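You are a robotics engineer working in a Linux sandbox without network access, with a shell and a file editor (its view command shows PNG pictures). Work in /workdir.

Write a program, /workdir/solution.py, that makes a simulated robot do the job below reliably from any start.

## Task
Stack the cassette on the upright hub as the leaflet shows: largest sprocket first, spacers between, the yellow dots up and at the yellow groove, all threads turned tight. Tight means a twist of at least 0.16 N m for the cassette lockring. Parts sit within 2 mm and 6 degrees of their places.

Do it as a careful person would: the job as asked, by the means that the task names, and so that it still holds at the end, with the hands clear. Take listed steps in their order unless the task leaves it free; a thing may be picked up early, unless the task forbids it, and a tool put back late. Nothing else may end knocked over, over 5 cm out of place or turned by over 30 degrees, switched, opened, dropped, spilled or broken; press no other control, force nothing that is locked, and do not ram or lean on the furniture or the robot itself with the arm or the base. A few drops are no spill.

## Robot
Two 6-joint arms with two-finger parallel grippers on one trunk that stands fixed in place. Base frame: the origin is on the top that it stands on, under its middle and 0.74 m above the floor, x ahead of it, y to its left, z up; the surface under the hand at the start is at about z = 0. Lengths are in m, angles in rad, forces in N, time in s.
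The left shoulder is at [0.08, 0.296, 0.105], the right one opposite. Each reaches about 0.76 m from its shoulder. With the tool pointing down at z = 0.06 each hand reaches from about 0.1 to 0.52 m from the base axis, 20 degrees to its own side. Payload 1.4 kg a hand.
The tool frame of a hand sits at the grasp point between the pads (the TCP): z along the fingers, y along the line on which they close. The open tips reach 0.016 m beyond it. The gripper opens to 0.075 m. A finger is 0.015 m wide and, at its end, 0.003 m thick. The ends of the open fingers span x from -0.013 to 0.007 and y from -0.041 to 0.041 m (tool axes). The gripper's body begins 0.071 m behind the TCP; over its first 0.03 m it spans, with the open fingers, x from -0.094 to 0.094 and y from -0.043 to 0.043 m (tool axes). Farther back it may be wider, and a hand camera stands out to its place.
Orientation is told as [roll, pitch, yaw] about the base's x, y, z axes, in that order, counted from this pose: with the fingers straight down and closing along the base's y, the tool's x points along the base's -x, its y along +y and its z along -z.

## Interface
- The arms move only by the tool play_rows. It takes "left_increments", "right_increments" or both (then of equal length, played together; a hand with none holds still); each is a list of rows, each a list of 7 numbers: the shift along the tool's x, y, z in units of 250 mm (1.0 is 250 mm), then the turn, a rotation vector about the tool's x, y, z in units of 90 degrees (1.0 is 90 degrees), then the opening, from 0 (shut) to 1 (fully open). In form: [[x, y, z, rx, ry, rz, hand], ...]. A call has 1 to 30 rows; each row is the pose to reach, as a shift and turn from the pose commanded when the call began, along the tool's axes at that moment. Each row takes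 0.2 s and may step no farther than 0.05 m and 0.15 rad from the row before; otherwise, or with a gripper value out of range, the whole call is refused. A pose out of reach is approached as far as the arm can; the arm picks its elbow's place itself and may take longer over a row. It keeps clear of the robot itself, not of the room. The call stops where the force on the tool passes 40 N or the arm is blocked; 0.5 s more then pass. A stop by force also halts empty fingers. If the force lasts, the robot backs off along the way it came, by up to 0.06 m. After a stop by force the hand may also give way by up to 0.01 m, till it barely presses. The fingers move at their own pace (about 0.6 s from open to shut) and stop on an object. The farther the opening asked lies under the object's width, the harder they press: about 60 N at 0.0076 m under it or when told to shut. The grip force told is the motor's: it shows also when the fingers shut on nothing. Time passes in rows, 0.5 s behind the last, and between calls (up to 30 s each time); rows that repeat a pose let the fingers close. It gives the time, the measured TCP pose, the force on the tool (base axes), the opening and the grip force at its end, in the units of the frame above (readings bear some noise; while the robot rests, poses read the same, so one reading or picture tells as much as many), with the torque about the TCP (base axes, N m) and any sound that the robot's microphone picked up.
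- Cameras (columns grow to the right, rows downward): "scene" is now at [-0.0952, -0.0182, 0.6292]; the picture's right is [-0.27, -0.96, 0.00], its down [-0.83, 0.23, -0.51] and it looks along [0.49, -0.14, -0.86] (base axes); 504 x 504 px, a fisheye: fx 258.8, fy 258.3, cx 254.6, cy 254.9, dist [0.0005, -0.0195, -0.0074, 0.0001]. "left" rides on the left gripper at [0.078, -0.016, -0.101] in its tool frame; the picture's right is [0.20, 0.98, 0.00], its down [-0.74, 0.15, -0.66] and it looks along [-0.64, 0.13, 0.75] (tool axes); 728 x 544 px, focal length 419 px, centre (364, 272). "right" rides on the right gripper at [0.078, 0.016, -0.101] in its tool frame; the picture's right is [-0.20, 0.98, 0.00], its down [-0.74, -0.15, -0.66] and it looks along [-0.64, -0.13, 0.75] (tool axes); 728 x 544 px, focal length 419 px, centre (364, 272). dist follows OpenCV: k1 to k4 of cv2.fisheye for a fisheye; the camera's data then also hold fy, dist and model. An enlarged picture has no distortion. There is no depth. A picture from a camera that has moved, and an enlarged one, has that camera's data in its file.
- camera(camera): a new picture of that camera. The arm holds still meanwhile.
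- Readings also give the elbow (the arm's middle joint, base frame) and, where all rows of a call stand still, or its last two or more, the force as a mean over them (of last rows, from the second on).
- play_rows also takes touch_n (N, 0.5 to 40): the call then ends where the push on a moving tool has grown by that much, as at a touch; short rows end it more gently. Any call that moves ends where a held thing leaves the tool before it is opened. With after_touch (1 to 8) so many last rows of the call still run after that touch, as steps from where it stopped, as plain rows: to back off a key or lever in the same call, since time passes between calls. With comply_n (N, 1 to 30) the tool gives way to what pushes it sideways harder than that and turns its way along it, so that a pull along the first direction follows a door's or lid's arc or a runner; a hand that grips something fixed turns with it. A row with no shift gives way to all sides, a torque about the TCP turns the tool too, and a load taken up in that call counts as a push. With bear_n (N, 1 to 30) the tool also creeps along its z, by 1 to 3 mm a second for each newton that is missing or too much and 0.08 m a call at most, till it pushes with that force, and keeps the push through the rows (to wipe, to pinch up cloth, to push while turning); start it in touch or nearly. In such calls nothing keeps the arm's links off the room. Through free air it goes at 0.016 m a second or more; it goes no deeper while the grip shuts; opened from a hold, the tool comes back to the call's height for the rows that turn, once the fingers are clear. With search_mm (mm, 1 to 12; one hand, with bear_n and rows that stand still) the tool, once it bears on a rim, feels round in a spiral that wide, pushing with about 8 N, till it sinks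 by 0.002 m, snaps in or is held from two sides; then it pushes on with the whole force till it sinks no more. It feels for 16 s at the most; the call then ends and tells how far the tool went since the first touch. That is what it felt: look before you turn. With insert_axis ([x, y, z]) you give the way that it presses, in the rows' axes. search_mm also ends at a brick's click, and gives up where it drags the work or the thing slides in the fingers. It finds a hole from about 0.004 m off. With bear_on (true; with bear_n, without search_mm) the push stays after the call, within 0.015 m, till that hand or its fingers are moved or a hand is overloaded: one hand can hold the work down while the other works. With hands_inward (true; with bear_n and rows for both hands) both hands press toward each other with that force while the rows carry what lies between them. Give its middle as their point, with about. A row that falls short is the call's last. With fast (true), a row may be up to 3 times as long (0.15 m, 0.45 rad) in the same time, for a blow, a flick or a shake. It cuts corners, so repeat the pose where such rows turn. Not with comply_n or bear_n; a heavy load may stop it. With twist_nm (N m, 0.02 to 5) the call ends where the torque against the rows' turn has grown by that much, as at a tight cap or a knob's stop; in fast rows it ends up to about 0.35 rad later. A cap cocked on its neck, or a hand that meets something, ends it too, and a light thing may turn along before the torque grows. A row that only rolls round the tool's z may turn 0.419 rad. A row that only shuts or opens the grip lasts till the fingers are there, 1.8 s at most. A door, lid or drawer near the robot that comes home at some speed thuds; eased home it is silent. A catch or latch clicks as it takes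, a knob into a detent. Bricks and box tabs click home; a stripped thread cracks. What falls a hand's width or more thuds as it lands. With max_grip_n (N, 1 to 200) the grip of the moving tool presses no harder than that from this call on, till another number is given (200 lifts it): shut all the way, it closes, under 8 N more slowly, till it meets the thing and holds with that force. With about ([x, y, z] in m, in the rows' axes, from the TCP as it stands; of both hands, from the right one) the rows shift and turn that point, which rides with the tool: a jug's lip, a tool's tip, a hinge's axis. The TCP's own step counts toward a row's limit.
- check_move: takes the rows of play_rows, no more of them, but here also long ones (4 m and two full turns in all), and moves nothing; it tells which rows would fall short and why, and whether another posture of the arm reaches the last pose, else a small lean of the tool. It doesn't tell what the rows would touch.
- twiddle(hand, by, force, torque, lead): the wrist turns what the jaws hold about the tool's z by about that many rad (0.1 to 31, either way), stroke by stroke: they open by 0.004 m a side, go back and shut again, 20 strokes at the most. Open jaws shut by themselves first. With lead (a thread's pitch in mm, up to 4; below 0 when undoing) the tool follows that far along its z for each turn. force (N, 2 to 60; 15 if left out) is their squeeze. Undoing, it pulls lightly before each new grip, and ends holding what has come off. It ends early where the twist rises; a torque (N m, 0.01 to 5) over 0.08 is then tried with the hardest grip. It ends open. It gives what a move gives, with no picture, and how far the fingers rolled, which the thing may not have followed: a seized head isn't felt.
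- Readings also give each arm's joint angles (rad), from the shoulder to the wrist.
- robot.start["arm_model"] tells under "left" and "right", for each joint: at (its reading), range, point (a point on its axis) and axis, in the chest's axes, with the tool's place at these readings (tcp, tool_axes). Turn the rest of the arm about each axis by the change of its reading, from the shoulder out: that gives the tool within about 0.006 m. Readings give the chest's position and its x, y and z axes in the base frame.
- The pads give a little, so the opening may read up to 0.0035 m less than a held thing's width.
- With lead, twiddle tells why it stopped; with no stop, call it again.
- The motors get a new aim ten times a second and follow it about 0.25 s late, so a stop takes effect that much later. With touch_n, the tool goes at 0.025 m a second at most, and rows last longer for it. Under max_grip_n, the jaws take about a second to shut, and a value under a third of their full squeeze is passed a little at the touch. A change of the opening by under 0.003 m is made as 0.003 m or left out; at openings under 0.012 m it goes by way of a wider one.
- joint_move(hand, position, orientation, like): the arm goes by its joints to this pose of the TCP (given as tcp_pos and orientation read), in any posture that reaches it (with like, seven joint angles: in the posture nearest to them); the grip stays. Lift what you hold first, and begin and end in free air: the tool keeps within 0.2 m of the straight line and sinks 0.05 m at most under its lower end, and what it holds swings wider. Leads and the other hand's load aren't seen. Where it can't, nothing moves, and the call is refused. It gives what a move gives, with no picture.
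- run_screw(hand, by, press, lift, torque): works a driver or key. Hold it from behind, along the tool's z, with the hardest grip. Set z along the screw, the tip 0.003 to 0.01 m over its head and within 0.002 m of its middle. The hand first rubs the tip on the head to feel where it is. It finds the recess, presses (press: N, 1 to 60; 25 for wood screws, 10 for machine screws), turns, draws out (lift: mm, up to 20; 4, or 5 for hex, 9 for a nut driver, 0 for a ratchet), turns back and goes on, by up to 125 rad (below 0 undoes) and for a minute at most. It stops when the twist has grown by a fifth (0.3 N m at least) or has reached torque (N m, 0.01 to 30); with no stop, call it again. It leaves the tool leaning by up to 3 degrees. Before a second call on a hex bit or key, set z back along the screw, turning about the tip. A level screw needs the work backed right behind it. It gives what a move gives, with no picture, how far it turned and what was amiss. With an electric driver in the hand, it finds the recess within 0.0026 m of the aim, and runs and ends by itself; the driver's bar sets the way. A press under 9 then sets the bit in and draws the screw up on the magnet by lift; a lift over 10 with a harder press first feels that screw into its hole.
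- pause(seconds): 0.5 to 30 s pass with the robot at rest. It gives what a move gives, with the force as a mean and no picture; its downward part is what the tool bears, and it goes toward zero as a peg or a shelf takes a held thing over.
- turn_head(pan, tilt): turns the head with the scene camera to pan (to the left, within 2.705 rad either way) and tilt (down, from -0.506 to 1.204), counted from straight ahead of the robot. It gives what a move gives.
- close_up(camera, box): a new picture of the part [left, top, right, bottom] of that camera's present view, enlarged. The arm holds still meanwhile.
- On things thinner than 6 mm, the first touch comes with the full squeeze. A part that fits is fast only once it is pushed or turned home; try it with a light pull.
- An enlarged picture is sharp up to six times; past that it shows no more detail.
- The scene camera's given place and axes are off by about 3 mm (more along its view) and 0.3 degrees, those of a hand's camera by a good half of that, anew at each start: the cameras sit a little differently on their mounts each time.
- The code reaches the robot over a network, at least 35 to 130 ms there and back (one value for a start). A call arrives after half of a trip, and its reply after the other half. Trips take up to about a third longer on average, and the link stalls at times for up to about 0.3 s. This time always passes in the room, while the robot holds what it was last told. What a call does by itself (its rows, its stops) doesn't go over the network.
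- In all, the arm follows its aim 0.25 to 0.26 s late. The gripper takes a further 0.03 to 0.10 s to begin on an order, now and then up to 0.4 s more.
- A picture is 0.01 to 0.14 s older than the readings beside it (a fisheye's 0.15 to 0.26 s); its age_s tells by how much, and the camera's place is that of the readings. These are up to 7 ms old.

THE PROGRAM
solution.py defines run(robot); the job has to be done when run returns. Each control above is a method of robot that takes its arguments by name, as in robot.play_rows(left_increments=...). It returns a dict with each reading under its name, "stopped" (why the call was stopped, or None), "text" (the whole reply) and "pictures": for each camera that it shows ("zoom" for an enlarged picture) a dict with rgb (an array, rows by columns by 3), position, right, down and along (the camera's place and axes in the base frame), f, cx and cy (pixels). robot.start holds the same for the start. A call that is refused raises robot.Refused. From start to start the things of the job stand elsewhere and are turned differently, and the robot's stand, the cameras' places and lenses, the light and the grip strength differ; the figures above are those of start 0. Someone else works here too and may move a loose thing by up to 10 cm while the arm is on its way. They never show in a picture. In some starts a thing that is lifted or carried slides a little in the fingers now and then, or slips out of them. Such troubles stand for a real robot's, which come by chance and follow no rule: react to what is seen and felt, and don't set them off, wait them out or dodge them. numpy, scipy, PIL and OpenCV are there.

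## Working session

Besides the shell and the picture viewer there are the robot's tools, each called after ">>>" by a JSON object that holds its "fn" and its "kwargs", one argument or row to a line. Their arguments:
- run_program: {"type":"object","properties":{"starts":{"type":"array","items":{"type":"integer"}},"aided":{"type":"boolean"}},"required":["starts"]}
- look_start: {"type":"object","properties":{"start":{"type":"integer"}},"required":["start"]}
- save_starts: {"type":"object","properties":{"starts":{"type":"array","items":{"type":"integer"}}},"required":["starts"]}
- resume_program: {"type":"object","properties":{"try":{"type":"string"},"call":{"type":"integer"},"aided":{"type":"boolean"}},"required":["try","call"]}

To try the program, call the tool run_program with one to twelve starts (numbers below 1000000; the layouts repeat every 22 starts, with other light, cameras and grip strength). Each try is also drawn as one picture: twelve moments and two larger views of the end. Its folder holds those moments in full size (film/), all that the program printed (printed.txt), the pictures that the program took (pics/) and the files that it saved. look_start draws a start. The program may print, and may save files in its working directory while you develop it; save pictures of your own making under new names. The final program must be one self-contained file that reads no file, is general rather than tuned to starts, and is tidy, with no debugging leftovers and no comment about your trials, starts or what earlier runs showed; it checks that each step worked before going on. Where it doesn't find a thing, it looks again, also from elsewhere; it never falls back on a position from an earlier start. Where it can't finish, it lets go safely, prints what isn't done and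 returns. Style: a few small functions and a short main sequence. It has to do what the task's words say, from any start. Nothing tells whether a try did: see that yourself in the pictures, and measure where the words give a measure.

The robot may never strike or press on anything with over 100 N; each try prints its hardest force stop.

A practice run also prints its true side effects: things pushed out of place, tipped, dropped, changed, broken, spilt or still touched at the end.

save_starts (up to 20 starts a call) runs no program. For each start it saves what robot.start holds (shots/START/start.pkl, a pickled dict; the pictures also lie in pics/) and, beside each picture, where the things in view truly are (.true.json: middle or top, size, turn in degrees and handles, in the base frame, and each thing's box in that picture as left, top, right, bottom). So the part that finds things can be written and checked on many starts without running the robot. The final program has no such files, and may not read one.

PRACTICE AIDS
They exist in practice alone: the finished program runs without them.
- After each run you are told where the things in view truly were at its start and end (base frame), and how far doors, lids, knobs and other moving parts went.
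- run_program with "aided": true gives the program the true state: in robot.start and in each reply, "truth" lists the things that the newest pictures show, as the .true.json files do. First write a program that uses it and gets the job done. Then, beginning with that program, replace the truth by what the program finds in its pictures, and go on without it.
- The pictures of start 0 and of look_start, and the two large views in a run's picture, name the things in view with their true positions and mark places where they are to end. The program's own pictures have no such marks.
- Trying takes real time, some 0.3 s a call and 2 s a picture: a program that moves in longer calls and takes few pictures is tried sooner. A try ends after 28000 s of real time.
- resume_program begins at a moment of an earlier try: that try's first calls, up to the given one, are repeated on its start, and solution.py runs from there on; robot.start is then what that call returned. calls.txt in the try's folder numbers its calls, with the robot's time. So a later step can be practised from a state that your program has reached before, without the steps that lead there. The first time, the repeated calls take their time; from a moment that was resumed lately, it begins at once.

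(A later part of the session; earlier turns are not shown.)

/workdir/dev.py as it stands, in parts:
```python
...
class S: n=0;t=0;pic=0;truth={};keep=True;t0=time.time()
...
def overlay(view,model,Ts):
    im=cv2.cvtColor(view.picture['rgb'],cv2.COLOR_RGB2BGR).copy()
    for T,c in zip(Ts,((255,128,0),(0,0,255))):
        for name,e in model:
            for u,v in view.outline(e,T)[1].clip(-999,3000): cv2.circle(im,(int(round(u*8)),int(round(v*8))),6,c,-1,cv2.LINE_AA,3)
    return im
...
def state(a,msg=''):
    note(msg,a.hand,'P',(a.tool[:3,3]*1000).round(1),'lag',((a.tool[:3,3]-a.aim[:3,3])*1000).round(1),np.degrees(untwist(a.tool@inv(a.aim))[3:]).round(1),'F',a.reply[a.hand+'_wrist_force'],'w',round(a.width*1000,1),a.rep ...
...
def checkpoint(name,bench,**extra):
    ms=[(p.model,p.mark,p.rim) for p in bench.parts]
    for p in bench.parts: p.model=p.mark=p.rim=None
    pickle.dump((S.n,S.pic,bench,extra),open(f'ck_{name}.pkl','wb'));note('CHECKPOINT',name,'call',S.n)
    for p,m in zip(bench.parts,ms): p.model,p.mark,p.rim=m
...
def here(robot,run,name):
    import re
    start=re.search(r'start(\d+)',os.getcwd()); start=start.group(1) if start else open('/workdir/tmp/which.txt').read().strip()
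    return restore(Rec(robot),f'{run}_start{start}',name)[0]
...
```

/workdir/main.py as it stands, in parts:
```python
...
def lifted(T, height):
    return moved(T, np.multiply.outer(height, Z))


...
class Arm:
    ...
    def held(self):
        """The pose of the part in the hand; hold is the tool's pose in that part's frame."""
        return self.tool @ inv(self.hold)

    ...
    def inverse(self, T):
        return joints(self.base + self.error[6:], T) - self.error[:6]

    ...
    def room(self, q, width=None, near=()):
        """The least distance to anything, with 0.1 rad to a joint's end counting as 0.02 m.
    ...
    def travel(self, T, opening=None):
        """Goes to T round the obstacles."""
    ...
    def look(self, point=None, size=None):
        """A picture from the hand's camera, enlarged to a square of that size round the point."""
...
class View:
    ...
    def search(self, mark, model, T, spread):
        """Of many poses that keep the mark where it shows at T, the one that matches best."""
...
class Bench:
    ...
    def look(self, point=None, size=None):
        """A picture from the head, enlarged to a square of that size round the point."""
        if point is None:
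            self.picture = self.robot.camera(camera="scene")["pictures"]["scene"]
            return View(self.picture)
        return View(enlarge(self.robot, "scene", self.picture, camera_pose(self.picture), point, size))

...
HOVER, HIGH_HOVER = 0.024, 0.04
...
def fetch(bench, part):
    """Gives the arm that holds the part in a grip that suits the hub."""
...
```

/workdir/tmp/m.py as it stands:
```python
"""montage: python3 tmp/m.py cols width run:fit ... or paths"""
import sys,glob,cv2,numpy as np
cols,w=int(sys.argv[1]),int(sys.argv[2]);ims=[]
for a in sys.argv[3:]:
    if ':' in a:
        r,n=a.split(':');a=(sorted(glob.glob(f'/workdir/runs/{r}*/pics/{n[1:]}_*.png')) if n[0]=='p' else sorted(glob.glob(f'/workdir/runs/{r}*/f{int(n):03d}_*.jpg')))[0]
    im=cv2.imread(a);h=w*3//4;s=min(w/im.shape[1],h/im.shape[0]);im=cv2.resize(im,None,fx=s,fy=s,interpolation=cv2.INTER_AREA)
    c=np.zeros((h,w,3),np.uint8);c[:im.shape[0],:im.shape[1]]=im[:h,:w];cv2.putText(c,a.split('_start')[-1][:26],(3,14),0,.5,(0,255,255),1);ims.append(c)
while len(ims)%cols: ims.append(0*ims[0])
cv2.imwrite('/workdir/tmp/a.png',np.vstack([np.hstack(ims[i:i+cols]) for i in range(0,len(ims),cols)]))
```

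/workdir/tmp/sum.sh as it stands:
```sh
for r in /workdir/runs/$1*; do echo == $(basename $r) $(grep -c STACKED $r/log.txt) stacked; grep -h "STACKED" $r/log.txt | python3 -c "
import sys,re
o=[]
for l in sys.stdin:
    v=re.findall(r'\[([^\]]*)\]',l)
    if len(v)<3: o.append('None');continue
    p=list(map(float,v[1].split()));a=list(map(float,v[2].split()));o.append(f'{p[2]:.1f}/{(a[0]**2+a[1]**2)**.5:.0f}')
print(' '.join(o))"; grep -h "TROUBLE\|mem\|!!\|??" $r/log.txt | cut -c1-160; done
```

>>> {"fn": "run_program", "kwargs": {
  "starts": [317,312,321,331]
}}

```text
start 317: the program ran to its end; ended at 440 s after 203 calls; force stops 0; side effects: none; picture: runs/069_start317/film.png
truly, at the start (base frame, m): thirty six tooth sprocket middle [0.506, 0.307, 0.086], turned 90.0 degrees; sprocket spacer middle [0.358, -0.055, 0.027], turned -91.0 degrees; thirty two tooth sprocket middle [0.467, 0.307, 0.078], turned 90.0 degrees; sprocket spacer middle [0.356, -0.127, 0.027], turned -91.0 degrees; twenty eight tooth sprocket middle [0.429, 0.307, 0.07], turned 90.0 degrees; sprocket spacer middle [0.354, -0.199, 0.027], turned -91.0 degrees; twenty four tooth sprocket middle [0.391, 0.307, 0.062], turned 90.0 degrees; sprocket spacer middle [0.352, -0.271, 0.027], turned -91.0 degrees; twenty one tooth sprocket middle [0.352, 0.308, 0.056], turned 90.0 degrees; sprocket spacer middle [0.351, -0.343, 0.027], turned -91.0 degrees; eighteen tooth sprocket middle [0.314, 0.308, 0.05], turned 90.0 degrees; sprocket spacer middle [0.287, -0.089, 0.027], turned -91.0 degrees; sixteen tooth sprocket middle [0.276, 0.308, 0.046], turned 90.0 degrees; sprocket spacer middle [0.285, -0.161, 0.027], turned -91.0 degrees; fourteen tooth sprocket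 middle [0.206, -0.063, 0.025], turned -91.0 degrees; sprocket spacer middle [0.283, -0.233, 0.027], turned -91.0 degrees
truly, at the end (base frame, m): thirty six tooth sprocket middle [0.31, 0.115, 0.126], turned -90.0 degrees; thirty two tooth sprocket middle [0.31, 0.115, 0.13], turned -90.0 degrees; twenty eight tooth sprocket middle [0.429, 0.307, 0.07], turned 90.0 degrees; twenty four tooth sprocket middle [0.391, 0.307, 0.062], turned 90.0 degrees; twenty one tooth sprocket middle [0.352, 0.308, 0.057], turned 90.0 degrees; eighteen tooth sprocket middle [0.314, 0.308, 0.051], turned 90.0 degrees; sixteen tooth sprocket middle [0.276, 0.308, 0.047], turned 90.0 degrees; fourteen tooth sprocket middle [0.206, -0.063, 0.025], turned -91.0 degrees; twelve tooth sprocket middle [0.203, -0.153, 0.025], turned -91.0 degrees; eleven tooth sprocket middle [0.201, -0.238, 0.026], turned -91.0 degrees; cassette lockring middle [0.199, -0.323, 0.025], turned -91.0 degrees

start 312: the program ran to its end; ended at 614 s after 326 calls; force stops 0; side effects: none; picture: runs/069_start312/film.png
truly, at the start (base frame, m): thirty six tooth sprocket middle [0.39, -0.043, 0.086], turned 59.0 degrees; sprocket spacer middle [0.343, -0.355, 0.027], turned -92.0 degrees; thirty two tooth sprocket middle [0.357, -0.023, 0.078], turned 59.0 degrees; sprocket spacer middle [0.34, -0.427, 0.027], turned -92.0 degrees; twenty eight tooth sprocket middle [0.324, -0.003, 0.07], turned 59.0 degrees; sprocket spacer middle [0.337, -0.499, 0.027], turned -92.0 degrees; twenty four tooth sprocket middle [0.291, 0.016, 0.062], turned 59.0 degrees; sprocket spacer middle [0.334, -0.571, 0.027], turned -92.0 degrees; twenty one tooth sprocket middle [0.258, 0.036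, 0.056], turned 59.0 degrees; sprocket spacer middle [0.332, -0.643, 0.027], turned -92.0 degrees; eighteen tooth sprocket middle [0.225, 0.056, 0.05], turned 59.0 degrees; sprocket spacer middle [0.272, -0.388, 0.027], turned -92.0 degrees; sixteen tooth sprocket middle [0.193, 0.075, 0.046], turned 59.0 degrees; sprocket spacer middle [0.269, -0.46, 0.027], turned -92.0 degrees; fourteen tooth sprocket middle [0.191, -0.361, 0.025], turned -92.0 degrees; sprocket spacer middle [0.266, -0.532, 0.027], turned -92.0 degrees
truly, at the end (base frame, m): thirty six tooth sprocket middle [0.31, -0.185, 0.126], turned -91.0 degrees; thirty two tooth sprocket middle [0.31, -0.185, 0.13], turned -90.0 degrees; twenty eight tooth sprocket middle [0.324, -0.004, 0.07], turned 59.0 degrees; twenty four tooth sprocket middle [0.291, 0.016, 0.062], turned 59.0 degrees; twenty one tooth sprocket middle [0.257, 0.035, 0.057], turned 59.0 degrees; eighteen tooth sprocket middle [0.225, 0.055, 0.051], turned 59.0 degrees; sixteen tooth sprocket middle [0.193, 0.075, 0.047], turned 59.0 degrees; fourteen tooth sprocket middle [0.191, -0.361, 0.025], turned -92.0 degrees; twelve tooth sprocket middle [0.187, -0.451, 0.025], turned -92.0 degrees; eleven tooth sprocket middle [0.184, -0.536, 0.026], turned -92.0 degrees

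start 321: the program ran to its end; ended at 456 s after 218 calls; force stops 0; side effects: none; picture: runs/069_start321/film.png
truly, at the start (base frame, m): thirty six tooth sprocket middle [0.468, 0.111, 0.086], turned 71.0 degrees; thirty two tooth sprocket middle [0.432, 0.123, 0.078], turned 71.0 degrees; sprocket spacer middle [0.342, -0.309, 0.027], turned -79.0 degrees; twenty eight tooth sprocket middle [0.396, 0.136, 0.07], turned 71.0 degrees; sprocket spacer middle [0.355, -0.38, 0.027], turned -79.0 degrees; twenty four tooth sprocket middle [0.36, 0.149, 0.062], turned 71.0 degrees; sprocket spacer middle [0.369, -0.45, 0.027], turned -79.0 degrees; twenty one tooth sprocket middle [0.323, 0.162, 0.056], turned 71.0 degrees; sprocket spacer middle [0.383, -0.521, 0.027], turned -79.0 degrees; eighteen tooth sprocket middle [0.287, 0.174, 0.05], turned 71.0 degrees; sprocket spacer middle [0.266, -0.287, 0.027], turned -79.0 degrees; sixteen tooth sprocket middle [0.251, 0.187, 0.046], turned 71.0 degrees; sprocket spacer middle [0.28, -0.358, 0.027], turned -79.0 degrees; fourteen tooth sprocket middle [0.181, -0.279, 0.025], turned -79.0 degrees; sprocket spacer middle [0.294, -0.428, 0.027], turned -79.0 degrees; twelve tooth sprocket middle [0.198, -0.368, 0.025], turned -79.0 degrees
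truly, at the end (base frame, m): thirty six tooth sprocket middle [0.31, -0.085, 0.126], turned -89.0 degrees; thirty two tooth sprocket middle [0.31, -0.085, 0.13], turned -90.0 degrees; twenty eight tooth sprocket middle [0.396, 0.136, 0.07], turned 71.0 degrees; twenty four tooth sprocket middle [0.36, 0.149, 0.062], turned 71.0 degrees; twenty one tooth sprocket middle [0.323, 0.161, 0.057], turned 71.0 degrees; eighteen tooth sprocket middle [0.287, 0.174, 0.051], turned 71.0 degrees; sixteen tooth sprocket middle [0.251, 0.187, 0.047], turned 71.0 degrees; fourteen tooth sprocket middle [0.181, -0.279, 0.025], turned -79.0 degrees; twelve tooth sprocket middle [0.198, -0.368, 0.025], turned -79.0 degrees; eleven tooth sprocket middle [0.214, -0.451, 0.026], turned -79.0 degrees; cassette lockring middle [0.231, -0.534, 0.025], turned -79.0 degrees

start 331: the program ran to its end; ended at 433 s after 194 calls; force stops 0; side effects: cs cog is still touched; picture: runs/069_start331/film.png
truly, at the start (base frame, m): thirty six tooth sprocket middle [0.319, -0.04, 0.086], turned 94.0 degrees; thirty two tooth sprocket middle [0.281, -0.043, 0.078], turned 94.0 degrees; twenty eight tooth sprocket middle [0.243, -0.046, 0.07], turned 94.0 degrees; sprocket spacer middle [0.35, -0.448, 0.027], turned -81.0 degrees; twenty four tooth sprocket middle [0.204, -0.049, 0.062], turned 94.0 degrees; twenty one tooth sprocket middle [0.166, -0.052, 0.056], turned 94.0 degrees; sprocket spacer middle [0.372, -0.59, 0.027], turned -81.0 degrees; eighteen tooth sprocket middle [0.128, -0.055, 0.05], turned 94.0 degrees; sixteen tooth sprocket middle [0.09, -0.058, 0.046], turned 94.0 degrees; sprocket spacer middle [0.276, -0.423, 0.027], turned -81.0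 degrees; fourteen tooth sprocket middle [0.18, -0.34, 0.025], turned -81.0 degrees; sprocket spacer middle [0.286, -0.494, 0.027], turned -81.0 degrees; sprocket spacer middle [0.297, -0.565, 0.027], turned -81.0 degrees; eleven tooth sprocket middle [0.206, -0.513, 0.026], turned -81.0 degrees; cassette lockring middle [0.219, -0.597, 0.025], turned -81.0 degrees; red pedal body middle [0.425, 0.275, 0.06], turned -90.0 degrees
truly, at the end (base frame, m): thirty six tooth sprocket middle [0.31, -0.185, 0.126], turned -90.0 degrees; sprocket spacer middle [0.329, -0.306, 0.027], turned -81.0 degrees; thirty two tooth sprocket middle [0.352, -0.152, 0.185], turned -128.0 degrees; sprocket spacer middle [0.339, -0.377, 0.027], turned -81.0 degrees; twenty eight tooth sprocket middle [0.243, -0.046, 0.07], turned 94.0 degrees; sprocket spacer middle [0.35, -0.448, 0.027], turned -81.0 degrees; twenty four tooth sprocket middle [0.204, -0.048, 0.062], turned 94.0 degrees; sprocket spacer middle [0.361, -0.519, 0.027], turned -81.0 degrees; twenty one tooth sprocket middle [0.166, -0.051, 0.057], turned 94.0 degrees; eighteen tooth sprocket middle [0.128, -0.054, 0.051], turned 94.0 degrees; sprocket spacer middle [0.31, -0.185, 0.128], turned -71.0 degrees; sixteen tooth sprocket middle [0.09, -0.057, 0.047], turned 94.0 degrees; sprocket spacer middle [0.276, -0.423, 0.027], turned -81.0 degrees; fourteen tooth sprocket middle [0.18, -0.34, 0.025], turned -81.0 degrees; cassette leaflet middle [0.579, -0.205, 0.133], turned -78.0 degrees; sprocket board middle [0.204, -0.048, 0.014], turned -86.0 degrees
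```

```bash
cd /workdir; bash tmp/sum.sh 069; for s in 317 321; do echo == $s; grep -v "wiggle\|calibrate\|genexpr\|__init__\|find_hub \|CHECKP" runs/069_start$s/log.txt | cut -c1-190 | head -42; done; echo; tail -32 runs/069_start331/log.txt | cut -c1-200
```

```text
== 069_start312 3 stacked
0.4/0 0.9/0 0.5/1
[127 240s 218r]   ?? trouble ('the 36 tooth sprocket could not be turned in the rack',) ['fetch_racked', 'fetch', 'fetch', 'stack']
== 069_start317 3 stacked
-0.4/0 0.6/1 -0.3/0
== 069_start321 3 stacked
0.0/0 0.2/1 -0.5/1
== 069_start331 2 stacked
-0.1/0 0.7/1
[178 395s 362r]   ?? trouble ('the 32 tooth sprocket is not seen in the hand',) ['seen_pinch', 'put_on_pinched', 'put_on']
[186 414s 381r]   ?? trouble ('the 32 tooth sprocket is not seen in the hand',) ['seen_pinch', 'put_on_pinched', 'put_on']
[194 432s 400r]   ?? trouble ('the 32 tooth sprocket is not seen in the hand',) ['seen_pinch', 'put_on_pinched', 'put_on']
[194 432s 400r] TROUBLE Trouble('the 32 tooth sprocket is not seen in the hand') ['stack', 'put_on', 'put_on_pinched', 'seen_pinch']
== 317
[18 46s 30r] error right [ 0.52 -0.05  0.07  1.15 -0.62  3.15] [ 6.95 -5.2  -0.58]
[26 71s 44r] error left [-0.16  0.22 -0.15 -1.37 -0.39 -1.82] [-5.81  1.3   0.8 ]
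[26 71s 45r] plan 36 left from -15 tip 90 side 1 turn 0 rolled 0.0 0.2
[28 78s 50r] plan 36 left from -10 tip 95 side 1 turn 0 rolled 0.1 0.2
[40 94s 60r] pinch left P [506.6 364.   95.1] lag [-0.  -0.5 -0. ] [-0.1  0.2 -0. ] F [-2.0, 0.0, 0.6] w 1.0 54.1
[41 95s 61r] pinch_racked left P [506.3 363.8  95.2] lag [-0.  -0.2  0.1] [-0.   0.1 -0. ] F [1.2, 0.1, 1.5] w 1.0 54.3
[46 100s 70r] lift_from_slot left P [495.3 363.6 114.6] lag [-1.2  1.3 -5.5] [ 0.2  1.1 -0.1] F [1.5, -0.5, -1.5] w 1.0 53.7
[46 100s 70r] offer [401.8 -97.6 255.7] [-58.  -94.6  25.8] grip [ 18.  -72.9  -0. ] [ 10.7 122.  122. ] hub room -0.01 0.4
[50 115s 85r] f013 spot_flat share 0.65 off [-0.4  3.7 -3.2] [-0.3 -0.8 -0.8] at [405.  -93.9 248.7]
[50 115s 85r] f014 spot_flat share 0.64 off [ 0.  -0.  -0.1] [0. 0. 0.] at [405.1 -93.9 248.7]
[55 124s 95r] pinch right P [ 375.9 -123.8  310.9] lag [ 0.2 -0.8  0. ] [-0.   0.1 -0. ] F [-0.3, 0.0, 0.2] w 1.3 53.7
[58 128s 99r] hand_over left P [433.8 -36.1 193.5] lag [-1.2  0.2  2.9] [ 0.  -0.1  0.1] F [2.1, -0.4, 1.0] w 21.0 0.0
[60 134s 106r] offer [234.7 -34.1 441.7] [ -84.  -130.2   -6.5] grip [54.8 43.8  0. ] [ 64.3 -76.6 -76.6] hub room 0.017 0.3
[63 144s 117r] f015 spot_flat share 0.77 off [ 3.5  0.2 -2.7] [ 0.8 -0.7  1.3] at [233.2 -30.9 440.6]
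[63 144s 117r] f016 spot_flat share 0.77 off [-0.  -0.1 -0.1] [ 0.1  0.1 -0. ] at [233.2 -31.  440.7]
[68 155s 128r] pinch left P [253.7  36.4 453. ] lag [ 0.5  0.5 -0.1] [ 0.1 -0.1  0.2] F [-0.1, -0.9, 1.2] w 1.0 53.7
[71 158s 131r] hand_over right P [135.4 -53.6 463.5] lag [ 0.4 -0.3 -1.2] [ 0.1 -0.3  0.2] F [2.9, 0.4, -2.1] w 21.3 0.2
[76 170s 144r] f017 find_hub_again share 0.54 off [-3.7 -0.6 -2.8] [-0.7  0.3  0. ] at [314.8 114.  159.1]
[78 172s 147r] f018 seen_pinch share 0.71 off [-4.   0.9  0.7] [-1.2  0.8 -0.3] at [314.5 112.8 184.1]
[79 172s 149r] f019 seen_pinch share 0.66 off [-2.3  2.7  3.7] [-0.3  0.4 -0.5] at [312.9 111.1 187.1]
[79 172s 149r] grip change [-3.3  1.1  1.6] [-0.8  0.6 -0.4]
[89 194s 169r] slip_on -> -33.6 depth -31.8
[91 197s 171r] leave_pinched left P [242.3  41.  132.6] lag [1.4 1.  0.7] [ 0.2  0.2 -0.1] F [-0.2, 0.4, 1.1] w 12.0 0.0
[96 217s 183r] f020 is_seated share 0.76 off [ 0.3  0.2 -0. ] [-0.1  0.1  0.2] at [310.8 113.1 125.2]
[96 217s 183r] STACKED the 36 tooth sprocket [-0.   0.1 -0.4] [-0.1  0.1  0.2]
[96 217s 184r] plan spacer 1 left lean 25 head -30 turn -180 0.5
[99 227s 191r] f021 spot_flat share 0.96 off [-0.4 -4.   2.1] [-0.8  0.1  0. ] at [286.2 -92.4  29.3]
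[110 239s 201r] grip_edges left P [283.1 -89.2  42.9] lag [-0.   0.   0.1] [-0.2 -0.  -0. ] F [1.0, -1.9, 0.5] w 39.0 52.8
[111 240s 203r] offer [307.7 131.3 329.8] [ -17.7 -119.8 -120.4] grip [ -1.2  -2.1 -13.6] [ -20.9  -12.1 -118.6] hub room -0.01 0.3
[115 255s 218r] f022 spot_flat share 0.74 off [ 1.7 -1.1 -1.5] [ 2.3 -0.1 -0. ] at [306.3 130.3 330.7]
[117 259s 224r] f023 spot_flat share 0.74 off [ 0.2 -0.   0.1] [-3.2  0.5 -0. ] at [306.1 130.3 330.7]
[122 265s 231r] grip_edges right P [306.7 116.8 328.3] lag [-0. -0. -0.] [-0.  0.  0.] F [-0.2, 0.4, 0.3] w 39.5 52.1
[125 268s 234r] hand_over left P [307.  174.9 332.4] lag [ 0.2 -0.5  1.9] [ 0.2 -0.2  0.1] F [0.2, -1.1, 1.7] w 59.0 0.1
[127 274s 241r] offer [323.1 100.3 435.2] [ -40.3  -87.5 -107.8] grip [ 4.8 -2.7 12.8] [-154.8   41.5   56.3] hub room 0.0091 0.3
[130 282s 250r] f024 spot_flat share 0.81 off [ 0.9 -0.2  0.5] [-1.8 -1.5 -0. ] at [322.8 101.4 432.1]
[133 291s 257r] f025 spot_flat share 0.84 off [-0.9  0.1  0.3] [ 1.   0.7 -0. ] at [323.4 101.7 431.6]
[139 298s 267r] grip_edges left P [318.5 113.9 435.6] lag [0. 0. 0.] [-0. -0. -0.] F [0.3, 0.0, 1.5] w 39.0 53.6
[142 302s 271r] hand_over right P [322.4  58.3 420.6] lag [ 0.6 -0.4 -0.1] [ 0.   0.2 -0.1] F [1.4, 1.4, 0.2] w 59.5 0.0
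[145 307s 277r] f026 line_up share 0.91 off [-0.7  0.   0.5] [ 0.2  0.1 -0. ] at [311.2 112.9 187.8]
[145 307s 278r] f027 find_hub_again share 0.47 off [-0.4  0.7  1.4] [ 0.7 -0.3  0.2] at [311.5 112.7 163.4]
[158 336s 307r] slip_on -> -32.7 depth -34.2
[161 341s 309r] let_go left P [305.5 115.9 189.4] lag [-1.2  0.7 -0.3] [-0.1 -0.1 -0.1] F [-0.5, 0.3, -0.1] w 49.0 0.1
== 321
[18 41s 27r] error right [-0.32 -0.   -0.21  0.65  0.52  2.53] [ 5.05 -0.41 -3.11]
[26 64s 42r] error left [ 0.3   0.67 -0.15 -0.78 -2.14 -2.  ] [ 0.07  7.78 -0.86]
[26 64s 42r] plan 36 right from -55 tip 5 side 1 turn -25 rolled 0.0 0.3
[31 83s 53r] plan 36 right from -50 tip -5 side 1 turn -30 rolled -0.4 0.3
[36 94s 61r] pinch right P [470.1  93.6 156.3] lag [ 0.3 -0.5 -0.4] [-0.1  0.2  0. ] F [-1.7, -1.5, 1.0] w 1.3 53.9
[37 94s 62r] pinch_racked right P [466.7  94.9 156.8] lag [ 0.7 -0.2  0.5] [0.6 0.5 0.2] F [1.8, 1.3, 2.2] w 1.3 53.5
[40 99s 70r] roll_in_slot right P [452.2  48.  161.3] lag [ 2.9  0.8 -2.2] [0.1 0.3 0.1] F [1.3, 0.5, -0.7] w 20.2 0.1
[40 99s 70r] plan 36 right from -30 tip -105 side 1 turn 0 rolled -30.4 0.2
[42 105s 76r] plan 36 right from -55 tip 20 side 1 turn -30 rolled -30.3 0.2
[48 116s 83r] pinch right P [473.9 118.  153. ] lag [ 0.7 -0.7  0.2] [ 0.1 -0.2 -0. ] F [0.8, 0.8, 1.1] w 1.0 54.3
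[49 117s 84r] pinch_racked right P [474.3 117.7 152.5] lag [-0.2 -0.1 -0.5] [-0.1 -0.2 -0. ] F [-4.8, -2.4, 0.1] w 1.0 53.9
[52 121s 91r] roll_in_slot right P [460.1  79.8 177.1] lag [-1.2 -0.3 -3. ] [-0.2 -0.2  0.2] F [-0.6, -0.5, -1.0] w 20.2 0.0
[52 121s 91r] plan 36 right from -55 tip 20 side 1 turn -30 rolled -60.3 0.2
[54 127s 97r] plan 36 right from -50 tip -95 side 1 turn 0 rolled -59.8 0.2
[59 137s 104r] pinch right P [449.6  41.6  93.2] lag [ 0.5 -0.7  0.1] [-0. -0.  0.] F [0.9, 1.0, -0.1] w 1.3 54.1
[60 138s 106r] pinch_racked right P [447.   42.9  93.3] lag [0.3 0.3 0. ] [0.4 0.2 0.3] F [1.3, 1.0, 0.7] w 1.3 54.5
[67 145s 116r] lift_from_slot right P [445.7  41.7 115.4] lag [ -2.1  -3.2 -11.2] [-1.5  1.4 -0.5] F [1.4, 0.7, -1.3] w 1.3 54.6
[67 145s 117r] offer [ 296.6 -114.2  351.3] [  17.9  -29.  -123.9] grip [-51.  -56.8  -0. ] [-87.8  23.5 -23.5] hub room -0.01 0.4
[70 156s 130r] f017 spot_flat share 0.72 off [-3.4  2.1 -2. ] [-0.5 -1.4 -0.9] at [ 305.  -114.   345.8]
[70 156s 130r] f018 spot_flat share 0.71 off [ 0. -0.  0.] [-0.  0. -0.] at [ 304.9 -114.   345.8]
[76 166s 141r] pinch left P [296.4 -42.2 322.4] lag [ 0.2  0.2 -0. ] [-0.   0.1  0. ] F [-0.4, 0.5, 0.2] w 1.0 53.9
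[79 170s 144r] hand_over right P [ 213.5 -160.3  322.5] lag [1.  0.1 0.8] [-0.1 -0.2 -0.2] F [-0.2, 1.0, -0.1] w 21.1 0.1
[82 179s 156r] offer [223.2 -13.4 320.4] [  50.7  -23.9 -135.7] grip [-28.1  64.3   0. ] [ 88.4 -19.6 -19.6] hub room 0.0153 0.3
[86 190s 169r] f019 spot_flat share 0.82 off [ 3.7 -3.2  3.4] [-0.6  0.7 -0.3] at [217.  -13.6 316. ]
[86 190s 169r] f020 spot_flat share 0.8 off [ 0. -0.  0.] [ 0.  0. -0.] at [217.  -13.6 316. ]
[90 199s 179r] pinch right P [261.3 -48.  359.7] lag [ 0.1 -0.1 -0. ] [ 0.  -0.1 -0. ] F [0.0, -0.2, 1.1] w 1.0 54.2
[93 203s 183r] hand_over left P [235.9  87.6 317.3] lag [-0.2 -1.1  1. ] [ 0.1 -0.1  0.1] F [2.0, -0.9, 0.5] w 21.1 0.0
[97 211s 193r] f021 find_hub_again share 0.63 off [ 0.4  2.5 -3.3] [ 0.3 -0.7  0.6] at [315.  -85.7 158.7]
[99 212s 196r] f022 seen_pinch share 0.72 off [ 3.  -1.   3.4] [ 0.   0.1 -0.2] at [312.7 -82.5 185.8]
[100 212s 198r] f023 seen_pinch share 0.64 off [ 1.7 -2.6  3.6] [ 0.7 -0.  -1.4] at [314.  -80.9 186. ]
[100 212s 198r] grip change [ 0.6 -0.7  1. ] [ 0.4  0.  -0.8]
[111 236s 224r] slip_on -> -37.5 depth -31.8
[113 239s 226r] leave_pinched right P [ 370.9 -164.   128. ] lag [-1.2  0.8  0.9] [-0.1 -0.7  0. ] F [-1.9, -0.3, 1.9] w 12.2 0.0
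[117 253s 237r] f024 is_seated share 0.76 off [ 1.4 -0.3  1.8] [-0.3  0.4  0.2] at [314.  -82.9 127. ]
[117 253s 237r] STACKED the 36 tooth sprocket [-0.  -0.1  0. ] [-0.3  0.4  0.2]
[117 253s 237r] plan spacer 1 right lean 25 head -30 turn -110 0.4
[119 260s 242r] f025 spot_flat share 0.96 off [ 1.9 -2.2 -1.9] [0.1 0.5 0. ] at [ 271.5 -285.8   25.3]
[124 266s 246r] grip_edges right P [ 268.7 -284.9   38.7] lag [-0.  0. -0.] [-0.  0.  0.] F [0.2, -1.3, -0.2] w 39.0 53.1
[125 267s 248r] offer [229.4  41.6 390. ] [  26.5  131.8 -114. ] grip [  2.4  -2.9 -13.5] [-13.1 -28.1 -48.8] hub room -0.01 0.3
[128 279s 260r] f026 spot_flat share 0.71 off [-2.5  3.5 -1.6] [0.7 1.1 0. ] at [233.2  45.8 387.7]
[130 286s 267r] f027 spot_flat share 0.81 off [ 1.6  1.9 -0. ] [ 0.3  0.  -0. ] at [232.3  46.3 385.5]
[137 294s 274r] grip_edges left P [232.1  59.  389.6] lag [0.1 0.1 0. ] [-0. -0.  0.] F [-0.2, -0.2, -0.5] w 39.7 52.1

[143 312s 286r] let_go right P [ 314.7 -191.1  188.5] lag [-0.4 -0.5 -1.1] [ 0.1 -0.2 -0.1] F [0.2, 0.1, -0.1] w 49.1 0.1
[146 323s 294r] f028 is_seated share 1.0 off [-2.   0.9 -1.8] [0.1 0.5 0. ] at [ 321.4 -188.7  125.4]
[146 323s 294r] STACKED spacer 1 [0.  0.1 0.7] [0.1 0.5 0. ]
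[146 323s 294r] CHECKPOINT 2 call 146
[146 323s 294r] plan 32 left from 75 tip 45 side -1 turn -55 rolled 0.0 0.3
[148 330s 299r] f029 <genexpr> share 0.72 off [-6.6  6.7 -3.8] [-1.5  1.1  0.3] at [289.7 -41.5  72.3]
[148 330s 299r] f030 <genexpr> share 0.72 off [-6.6  6.7 -3.8] [-1.5  1.1  0.3] at [289.7 -41.5  72.3]
[148 330s 300r] plan 32 left from 75 tip 45 side -1 turn -55 rolled 0.3 0.3
[152 340s 308r] pinch left P [287.9  11.1 115.4] lag [0.2 0.2 0.2] [-0.   0.  -0.1] F [-0.2, 0.1, -0.7] w 1.1 59.8
[153 341s 309r] pinch_racked left P [286.6  10.6 115.5] lag [ 0.5 -0.4  0. ] [0.1 0.2 0.2] F [1.2, -0.4, -0.6] w 1.1 60.1
[156 346s 318r] roll_in_slot left P [288.8 -49.1 170.3] lag [-0.4  1.   0.2] [-0.1 -0.  -0.3] F [-1.4, 2.8, -2.1] w 20.0 0.1
[156 346s 318r] plan 32 right from 0 tip 90 side 1 turn 0 rolled -54.7 0.3
[161 363s 328r] f031 <genexpr> share 0.75 off [8.2 3.3 2.5] [ 0.6  1.3 -0.9] at [287.4 -46.4  79.7]
[161 363s 328r] f032 <genexpr> share 0.75 off [8.2 3.3 2.5] [ 0.6  1.3 -0.9] at [287.4 -46.4  79.7]
[161 363s 329r] plan 32 right from 0 tip 90 side 1 turn 0 rolled -55.6 0.3
[166 373s 335r] pinch right P [282.7   6.5  95.2] lag [-1.2  0.6 -0.2] [-0.1 -0.   0.1] F [-0.8, -1.2, -0.2] w 1.1 60.1
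[167 374s 337r] pinch_racked right P [282.2   6.9  95.4] lag [-0.   0.5  0.2] [-0.1  0.   0. ] F [1.5, 0.6, -0.2] w 1.1 59.9
[171 378s 342r] lift_from_slot right P [281.9   6.4 114.1] lag [-0.6  1.  -3.7] [ 0.1  0.3 -0.2] F [-0.9, -2.2, -1.6] w 1.1 59.6
[175 393s 357r] f033 find_hub_again share 0.53 off [ 0.4 -1.5 -4.7] [ 0.6  0.9 -1. ] at [ 319.  -186.2  157.3]
[177 395s 360r] f034 seen_pinch share 0.22 off [ -2.9 -22.2  -1.1] [-2.2  3.2 -5.6] at [ 322.5 -165.4  181.4]
[178 395s 362r] f035 seen_pinch share 0.22 off [ 0.1 16.4 12.4] [ 0.3 -2.3 -3.8] at [ 319.3 -204.   194.7]
[178 395s 362r]   ?? trouble ('the 32 tooth sprocket is not seen in the hand',) ['seen_pinch', 'put_on_pinched', 'put_on']
[183 411s 376r] f036 find_hub_again share 0.55 off [-0.6 -1.4 -4.3] [ 0.5  0.8 -1. ] at [ 320.  -186.4  157.7]
[185 414s 379r] f037 seen_pinch share 0.24 off [ -0.4 -22.3   0.8] [ 2.8 -4.6 -2.4] at [ 320.1 -165.4  184.2]
[186 414s 381r] f038 seen_pinch share 0.2 off [-17.   -9.7  -2.8] [-2.4 -4.7  0. ] at [ 336.7 -178.   180.7]
[186 414s 381r]   ?? trouble ('the 32 tooth sprocket is not seen in the hand',) ['seen_pinch', 'put_on_pinched', 'put_on']
[191 430s 394r] f039 find_hub_again share 0.57 off [-0.2 -1.8 -4.8] [ 0.4  1.  -0.9] at [ 319.6 -185.9  157.1]
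[193 432s 398r] f040 seen_pinch share 0.21 off [ -6.6 -20.2  -2. ] [-0.2  1.6 -2.6] at [ 326.9 -167.9  182.5]
[194 432s 400r] f041 seen_pinch share 0.21 off [ 1.1 17.4 11.2] [ 3.   6.1 -0.7] at [ 319.1 -205.5  195.6]
[194 432s 400r]   ?? trouble ('the 32 tooth sprocket is not seen in the hand',) ['seen_pinch', 'put_on_pinched', 'put_on']
[194 432s 400r] TROUBLE Trouble('the 32 tooth sprocket is not seen in the hand') ['stack', 'put_on', 'put_on_pinched', 'seen_pinch']
[194 432s 400r] CHECKPOINT end call 194
```

```bash
cd /workdir
cat > tmp/slides.py <<'E'
import re,glob,sys,numpy as np
rows=[]
for r in sorted(glob.glob('runs/04[15]_*')+glob.glob('runs/06[239]_*')):
    plan=None;k=0
    for l in open(r+'/log.txt'):
        m=re.search(r'plan (\d+) (\w+) from (-?\d+) tip (-?\d+) side (-?\d) turn 0',l)
        if m: plan=m.groups();first=True
        if 'grip change' in l and plan and first:
            v=re.findall(r'\[([^\]]*)\]',l);first=False
            p=np.array(v[1].split(),float);a=np.array(v[2].split(),float)
            rows.append((int(r.split('start')[1]),int(plan[0]),int(plan[2]),int(plan[3]),int(plan[4]),np.hypot(*p[:2]),a[2],r[5:8]))
print(len(rows))
for x in rows:
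    if abs(x[6])>3 or x[5]>5.5: print(x[7],x[0],x[0]%22,'T',x[1],'from',x[2],'tip',x[3],'side',x[4],'shift %.1f turn %.1f'%x[5:7])
for lo,hi in ((0,20),(20,50),(50,70),(70,80),(80,120)):
    v=np.array([x[6] for x in rows if lo<=abs(x[3]-x[2])<hi and x[1]>=28]);print(lo,hi,len(v),np.median(abs(v)).round(1),np.percentile(abs(v),90).round(1))
E
python3 tmp/slides.py; grep -h "plan 32.*turn 0" runs/041_start111/log.txt runs/045_start245/log.txt runs/063_start331/log.txt runs/063_start324/log.txt| cut -c1-100
```

```text
184
041 123 13 T 28 from -5 tip -65 side 1 shift 6.1 turn 3.4
041 126 16 T 36 from -5 tip 85 side 1 shift 6.9 turn -4.4
041 126 16 T 32 from -5 tip 85 side 1 shift 7.3 turn -4.6
041 126 16 T 18 from 20 tip 20 side -1 shift 10.1 turn 2.6
045 245 3 T 36 from -5 tip 55 side -1 shift 7.1 turn 0.4
045 245 3 T 32 from 20 tip 5 side 1 shift 5.1 turn 4.6
045 245 3 T 28 from -5 tip -5 side -1 shift 10.4 turn -1.7
045 245 3 T 21 from -20 tip -20 side -1 shift 5.6 turn 0.3
045 245 3 T 18 from -15 tip -15 side -1 shift 6.6 turn -0.6
045 248 6 T 28 from -10 tip 50 side -1 shift 5.5 turn 0.6
045 262 20 T 32 from -5 tip 55 side -1 shift 6.3 turn -0.5
045 262 20 T 24 from -5 tip 25 side -1 shift 6.8 turn -1.4
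045 262 20 T 21 from 0 tip 0 side -1 shift 6.2 turn -0.6
045 262 20 T 18 from -5 tip 25 side -1 shift 6.6 turn -2.7
045 262 20 T 16 from -5 tip -5 side -1 shift 5.7 turn 0.2
062 302 16 T 36 from -5 tip 85 side 1 shift 7.1 turn -4.2
062 310 2 T 36 from -35 tip -50 side 1 shift 14.2 turn 6.5
063 319 11 T 32 from -5 tip 10 side -1 shift 5.6 turn -2.8
063 323 15 T 36 from 0 tip 45 side -1 shift 10.2 turn -3.9
063 323 15 T 24 from 50 tip 95 side -1 shift 9.8 turn -10.5
063 331 1 T 36 from -5 tip 85 side 1 shift 7.1 turn -3.2
063 332 2 T 32 from -5 tip 55 side -1 shift 7.2 turn -2.2
069 331 1 T 36 from -5 tip 85 side 1 shift 5.7 turn -0.1
0 20 25 0.9 2.6
20 50 17 0.8 1.7
50 70 18 0.6 2.4
70 80 13 0.7 1.5
80 120 18 0.6 4.3
[107 249s 325r] plan 32 right from -10 tip 50 side 1 turn 0 rolled -59.5 0.3
[109 249s 277r] plan 32 left from 20 tip 5 side 1 turn 0 rolled 55.0 0.2
[111 252s 282r] plan 32 left from 20 tip 5 side 1 turn 0 rolled 54.7 0.3
[99 246s 229r] plan 32 left from -5 tip 70 side -1 turn 0 rolled 0.3 0.3
[89 220s 212r] plan 32 right from -10 tip 80 side 1 turn 0 rolled 0.0 0.4
[92 229s 220r] plan 32 right from -10 tip 80 side 1 turn 0 rolled -1.6 0.3
```

```bash
cd /workdir && echo 331 > tmp/which.txt && cat > solution.py <<'E'
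import sys; sys.path.insert(0,'/workdir')
from dev import *
def run(robot):
    b=here(robot,'069','2');part=b.parts[2]
    arm=fetch(b,part);checkpoint('lifted',b)
    def peek():
        v=b.look(arm.held[:3,3],0.3);cv2.imwrite(f'k{S.n:03d}.jpg',overlay(v,part.rim,[arm.held]*2));state(arm,f'room {arm.room(arm.inverse(arm.tool))*1000:.0f}')
    peek();b.robot.pause(seconds=2);peek()
    _f=arm.follow
    def follow(poses,*a,**k):
        for i in range(0,len(poses),3): _f(poses[i:i+3],*a,**k);peek()
    arm.follow=follow
    arm.travel(lifted(b.hub,HIGH_HOVER)@arm.hold)
E
```

```text
(no output)
```

>>> {"fn": "resume_program", "kwargs": {
  "try": "069_start331",
  "call": 146
}}

```text
start 331: the program ran to its end; ended at 402 s after 54 calls; force stops 0; side effects: cs cog is still touched; picture: runs/070_start331/film.png
truly, at the start (base frame, m): thirty six tooth sprocket middle [0.319, -0.04, 0.086], turned 94.0 degrees; thirty two tooth sprocket middle [0.281, -0.043, 0.078], turned 94.0 degrees; twenty eight tooth sprocket middle [0.243, -0.046, 0.07], turned 94.0 degrees; sprocket spacer middle [0.35, -0.448, 0.027], turned -81.0 degrees; twenty four tooth sprocket middle [0.204, -0.049, 0.062], turned 94.0 degrees; twenty one tooth sprocket middle [0.166, -0.052, 0.056], turned 94.0 degrees; sprocket spacer middle [0.372, -0.59, 0.027], turned -81.0 degrees; eighteen tooth sprocket middle [0.128, -0.055, 0.05], turned 94.0 degrees; sixteen tooth sprocket middle [0.09, -0.058, 0.046], turned 94.0 degrees; sprocket spacer middle [0.276, -0.423, 0.027], turned -81.0 degrees; fourteen tooth sprocket middle [0.18, -0.34, 0.025], turned -81.0 degrees; sprocket spacer middle [0.286, -0.494, 0.027], turned -81.0 degrees; sprocket spacer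 middle [0.297, -0.565, 0.027], turned -81.0 degrees; eleven tooth sprocket middle [0.206, -0.513, 0.026], turned -81.0 degrees; cassette lockring middle [0.219, -0.597, 0.025], turned -81.0 degrees; red pedal body middle [0.425, 0.275, 0.06], turned -90.0 degrees
truly, at the end (base frame, m): thirty six tooth sprocket middle [0.31, -0.185, 0.126], turned -90.0 degrees; sprocket spacer middle [0.329, -0.306, 0.027], turned -81.0 degrees; thirty two tooth sprocket middle [0.344, -0.154, 0.202], turned -121.0 degrees; sprocket spacer middle [0.339, -0.377, 0.027], turned -81.0 degrees; twenty eight tooth sprocket middle [0.243, -0.045, 0.07], turned 94.0 degrees; sprocket spacer middle [0.35, -0.448, 0.027], turned -81.0 degrees; twenty four tooth sprocket middle [0.205, -0.048, 0.062], turned 94.0 degrees; twenty one tooth sprocket middle [0.166, -0.052, 0.057], turned 94.0 degrees; eighteen tooth sprocket middle [0.128, -0.054, 0.051], turned 94.0 degrees; sprocket spacer middle [0.31, -0.185, 0.128], turned -71.0 degrees; sixteen tooth sprocket middle [0.09, -0.057, 0.047], turned 94.0 degrees; sprocket spacer middle [0.276, -0.423, 0.027], turned -81.0 degrees; fourteen tooth sprocket middle [0.18, -0.34, 0.025], turned -81.0 degrees; twelve tooth sprocket middle [0.194, -0.429, 0.025], turned -81.0 degrees; cassette leaflet middle [0.579, -0.205, 0.133], turned -78.0 degrees; sprocket board middle [0.204, -0.048, 0.014], turned -86.0 degrees
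```

```bash
cd /workdir && cut -c1-170 runs/070_start331/log.txt | grep -v genexpr; python3 tmp/m.py 4 400 $(ls runs/070_start331/k*.jpg)
```

```text
[146 0s 203r] plan 32 left from 75 tip 45 side -1 turn -55 rolled 0.0 0.5
[148 331s 210r] plan 32 left from 75 tip 45 side -1 turn -55 rolled 0.0 0.4
[154 344s 219r] pinch left P [287.4  12.7 112.9] lag [ 0.3  0.1 -0.1] [-0.  -0.1  0.1] F [0.2, -0.8, 0.0] w 1.1 59.9
[155 344s 220r] pinch_racked left P [285.9  12.3 112.9] lag [ 0.3 -0.3  0. ] [ 0.1  0.1 -0.1] F [0.5, 0.5, 0.1] w 1.1 59.9
[158 350s 228r] roll_in_slot left P [289.  -48.2 167.7] lag [-0.   0.7  0.6] [-0.2 -0.2 -0.2] F [-1.9, 2.1, -2.1] w 20.0 0.0
[158 350s 228r] plan 32 right from 0 tip 90 side 1 turn 0 rolled -55.0 0.4
[163 366s 239r] plan 32 right from 0 tip 90 side 1 turn 0 rolled -55.6 0.4
[168 378s 246r] pinch right P [280.2   6.4  95.8] lag [ 0.1 -0.  -0.1] [-0.  -0.  -0.1] F [0.1, 0.0, 0.9] w 1.1 60.2
[169 378s 247r] pinch_racked right P [282.6   6.3  95.7] lag [-0.7 -0.3 -0.1] [ 0.1 -0.2 -0.2] F [-2.5, -3.4, 0.8] w 1.1 60.5
[173 383s 253r] lift_from_slot right P [284.3   6.5 118.3] lag [-0.4  0.7 -3.4] [ 0.2  0.3 -0.3] F [-3.0, -3.6, -3.3] w 1.1 60.1
[173 383s 253r] CHECKPOINT lifted call 173
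[174 383s 253r] room 3 right P [284.3   6.5 118.3] lag [-0.4  0.7 -3.4] [ 0.2  0.3 -0.3] F [-3.0, -3.6, -3.3] w 1.1 60.1
[176 386s 256r] room 3 right P [284.3   6.5 118.3] lag [-0.4  0.7 -3.4] [ 0.2  0.3 -0.3] F [-3.0, -3.6, -3.3] w 1.1 60.1
[178 388s 260r] room 36 right P [295.7  53.3 166.2] lag [-0.2 -1.9 -4.3] [-0.8  0.4 -0.1] F [1.5, 4.2, 0.2] w 0.4 59.5
[180 389s 262r] room 66 right P [298.9  91.8 240.7] lag [-0.6 -1.6 -6.1] [-1.4  0.4  0.2] F [2.6, 2.6, 2.1] w 0.4 59.7
[182 391s 264r] room 71 right P [295.4 106.1 303.9] lag [ 0.2 -1.3 -6.1] [-1.3  0.6 -0.2] F [-0.5, 0.6, -1.2] w 0.4 60.5
[184 392s 266r] room 106 right P [354.7  79.9 302.9] lag [-0.1 -0.3 -8. ] [-1.4  0.6 -0.2] F [1.3, 1.1, 0.7] w 0.4 60.6
[186 393s 267r] room 105 right P [401.7  33.6 306.4] lag [ 0.6  0.  -8. ] [-1.1  1.2 -0.1] F [1.0, 1.1, 1.3] w 0.4 59.9
[188 395s 269r] room 76 right P [426.6 -26.6 308.5] lag [ 0.3  0.3 -8. ] [-1.1  1.  -0.1] F [3.2, 1.7, 1.2] w 0.4 60.0
[190 396s 271r] room 44 right P [427.8 -91.7 307.3] lag [ 1.3  0.6 -6. ] [-0.5  1.4 -0.2] F [3.2, 1.5, 0.9] w 0.4 59.7
[192 397s 273r] room 27 right P [ 403.3 -151.6  297.3] lag [ 0.5  0.6 -4.4] [-0.3  1.   0.2] F [1.9, 0.1, -1.1] w 0.4 60.1
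[194 398s 274r] room 30 right P [ 395.7 -171.9  266.2] lag [-0.4  0.5 -3. ] [-0.2  0.8  0.1] F [0.7, 0.5, -2.0] w 0.4 60.1
[196 400s 276r] room 23 right P [ 378.  -202.   228.8] lag [ 0.   0.6 -1.2] [-0.2 -0.2  0.3] F [0.2, 1.1, -0.4] w 0.4 60.2
[198 401s 278r] room 22 right P [ 353.5 -230.9  201.5] lag [-0.2 -0.2 -0.5] [-0.3 -0.1  0. ] F [0.8, -0.8, -0.3] w 0.4 60.0
[200 402s 279r] room 23 right P [ 353.6 -230.8  201.5] lag [-0.1 -0.1 -0.5] [-0.3 -0.1  0. ] F [0.8, 0.0, -1.5] w 0.4 60.7
```

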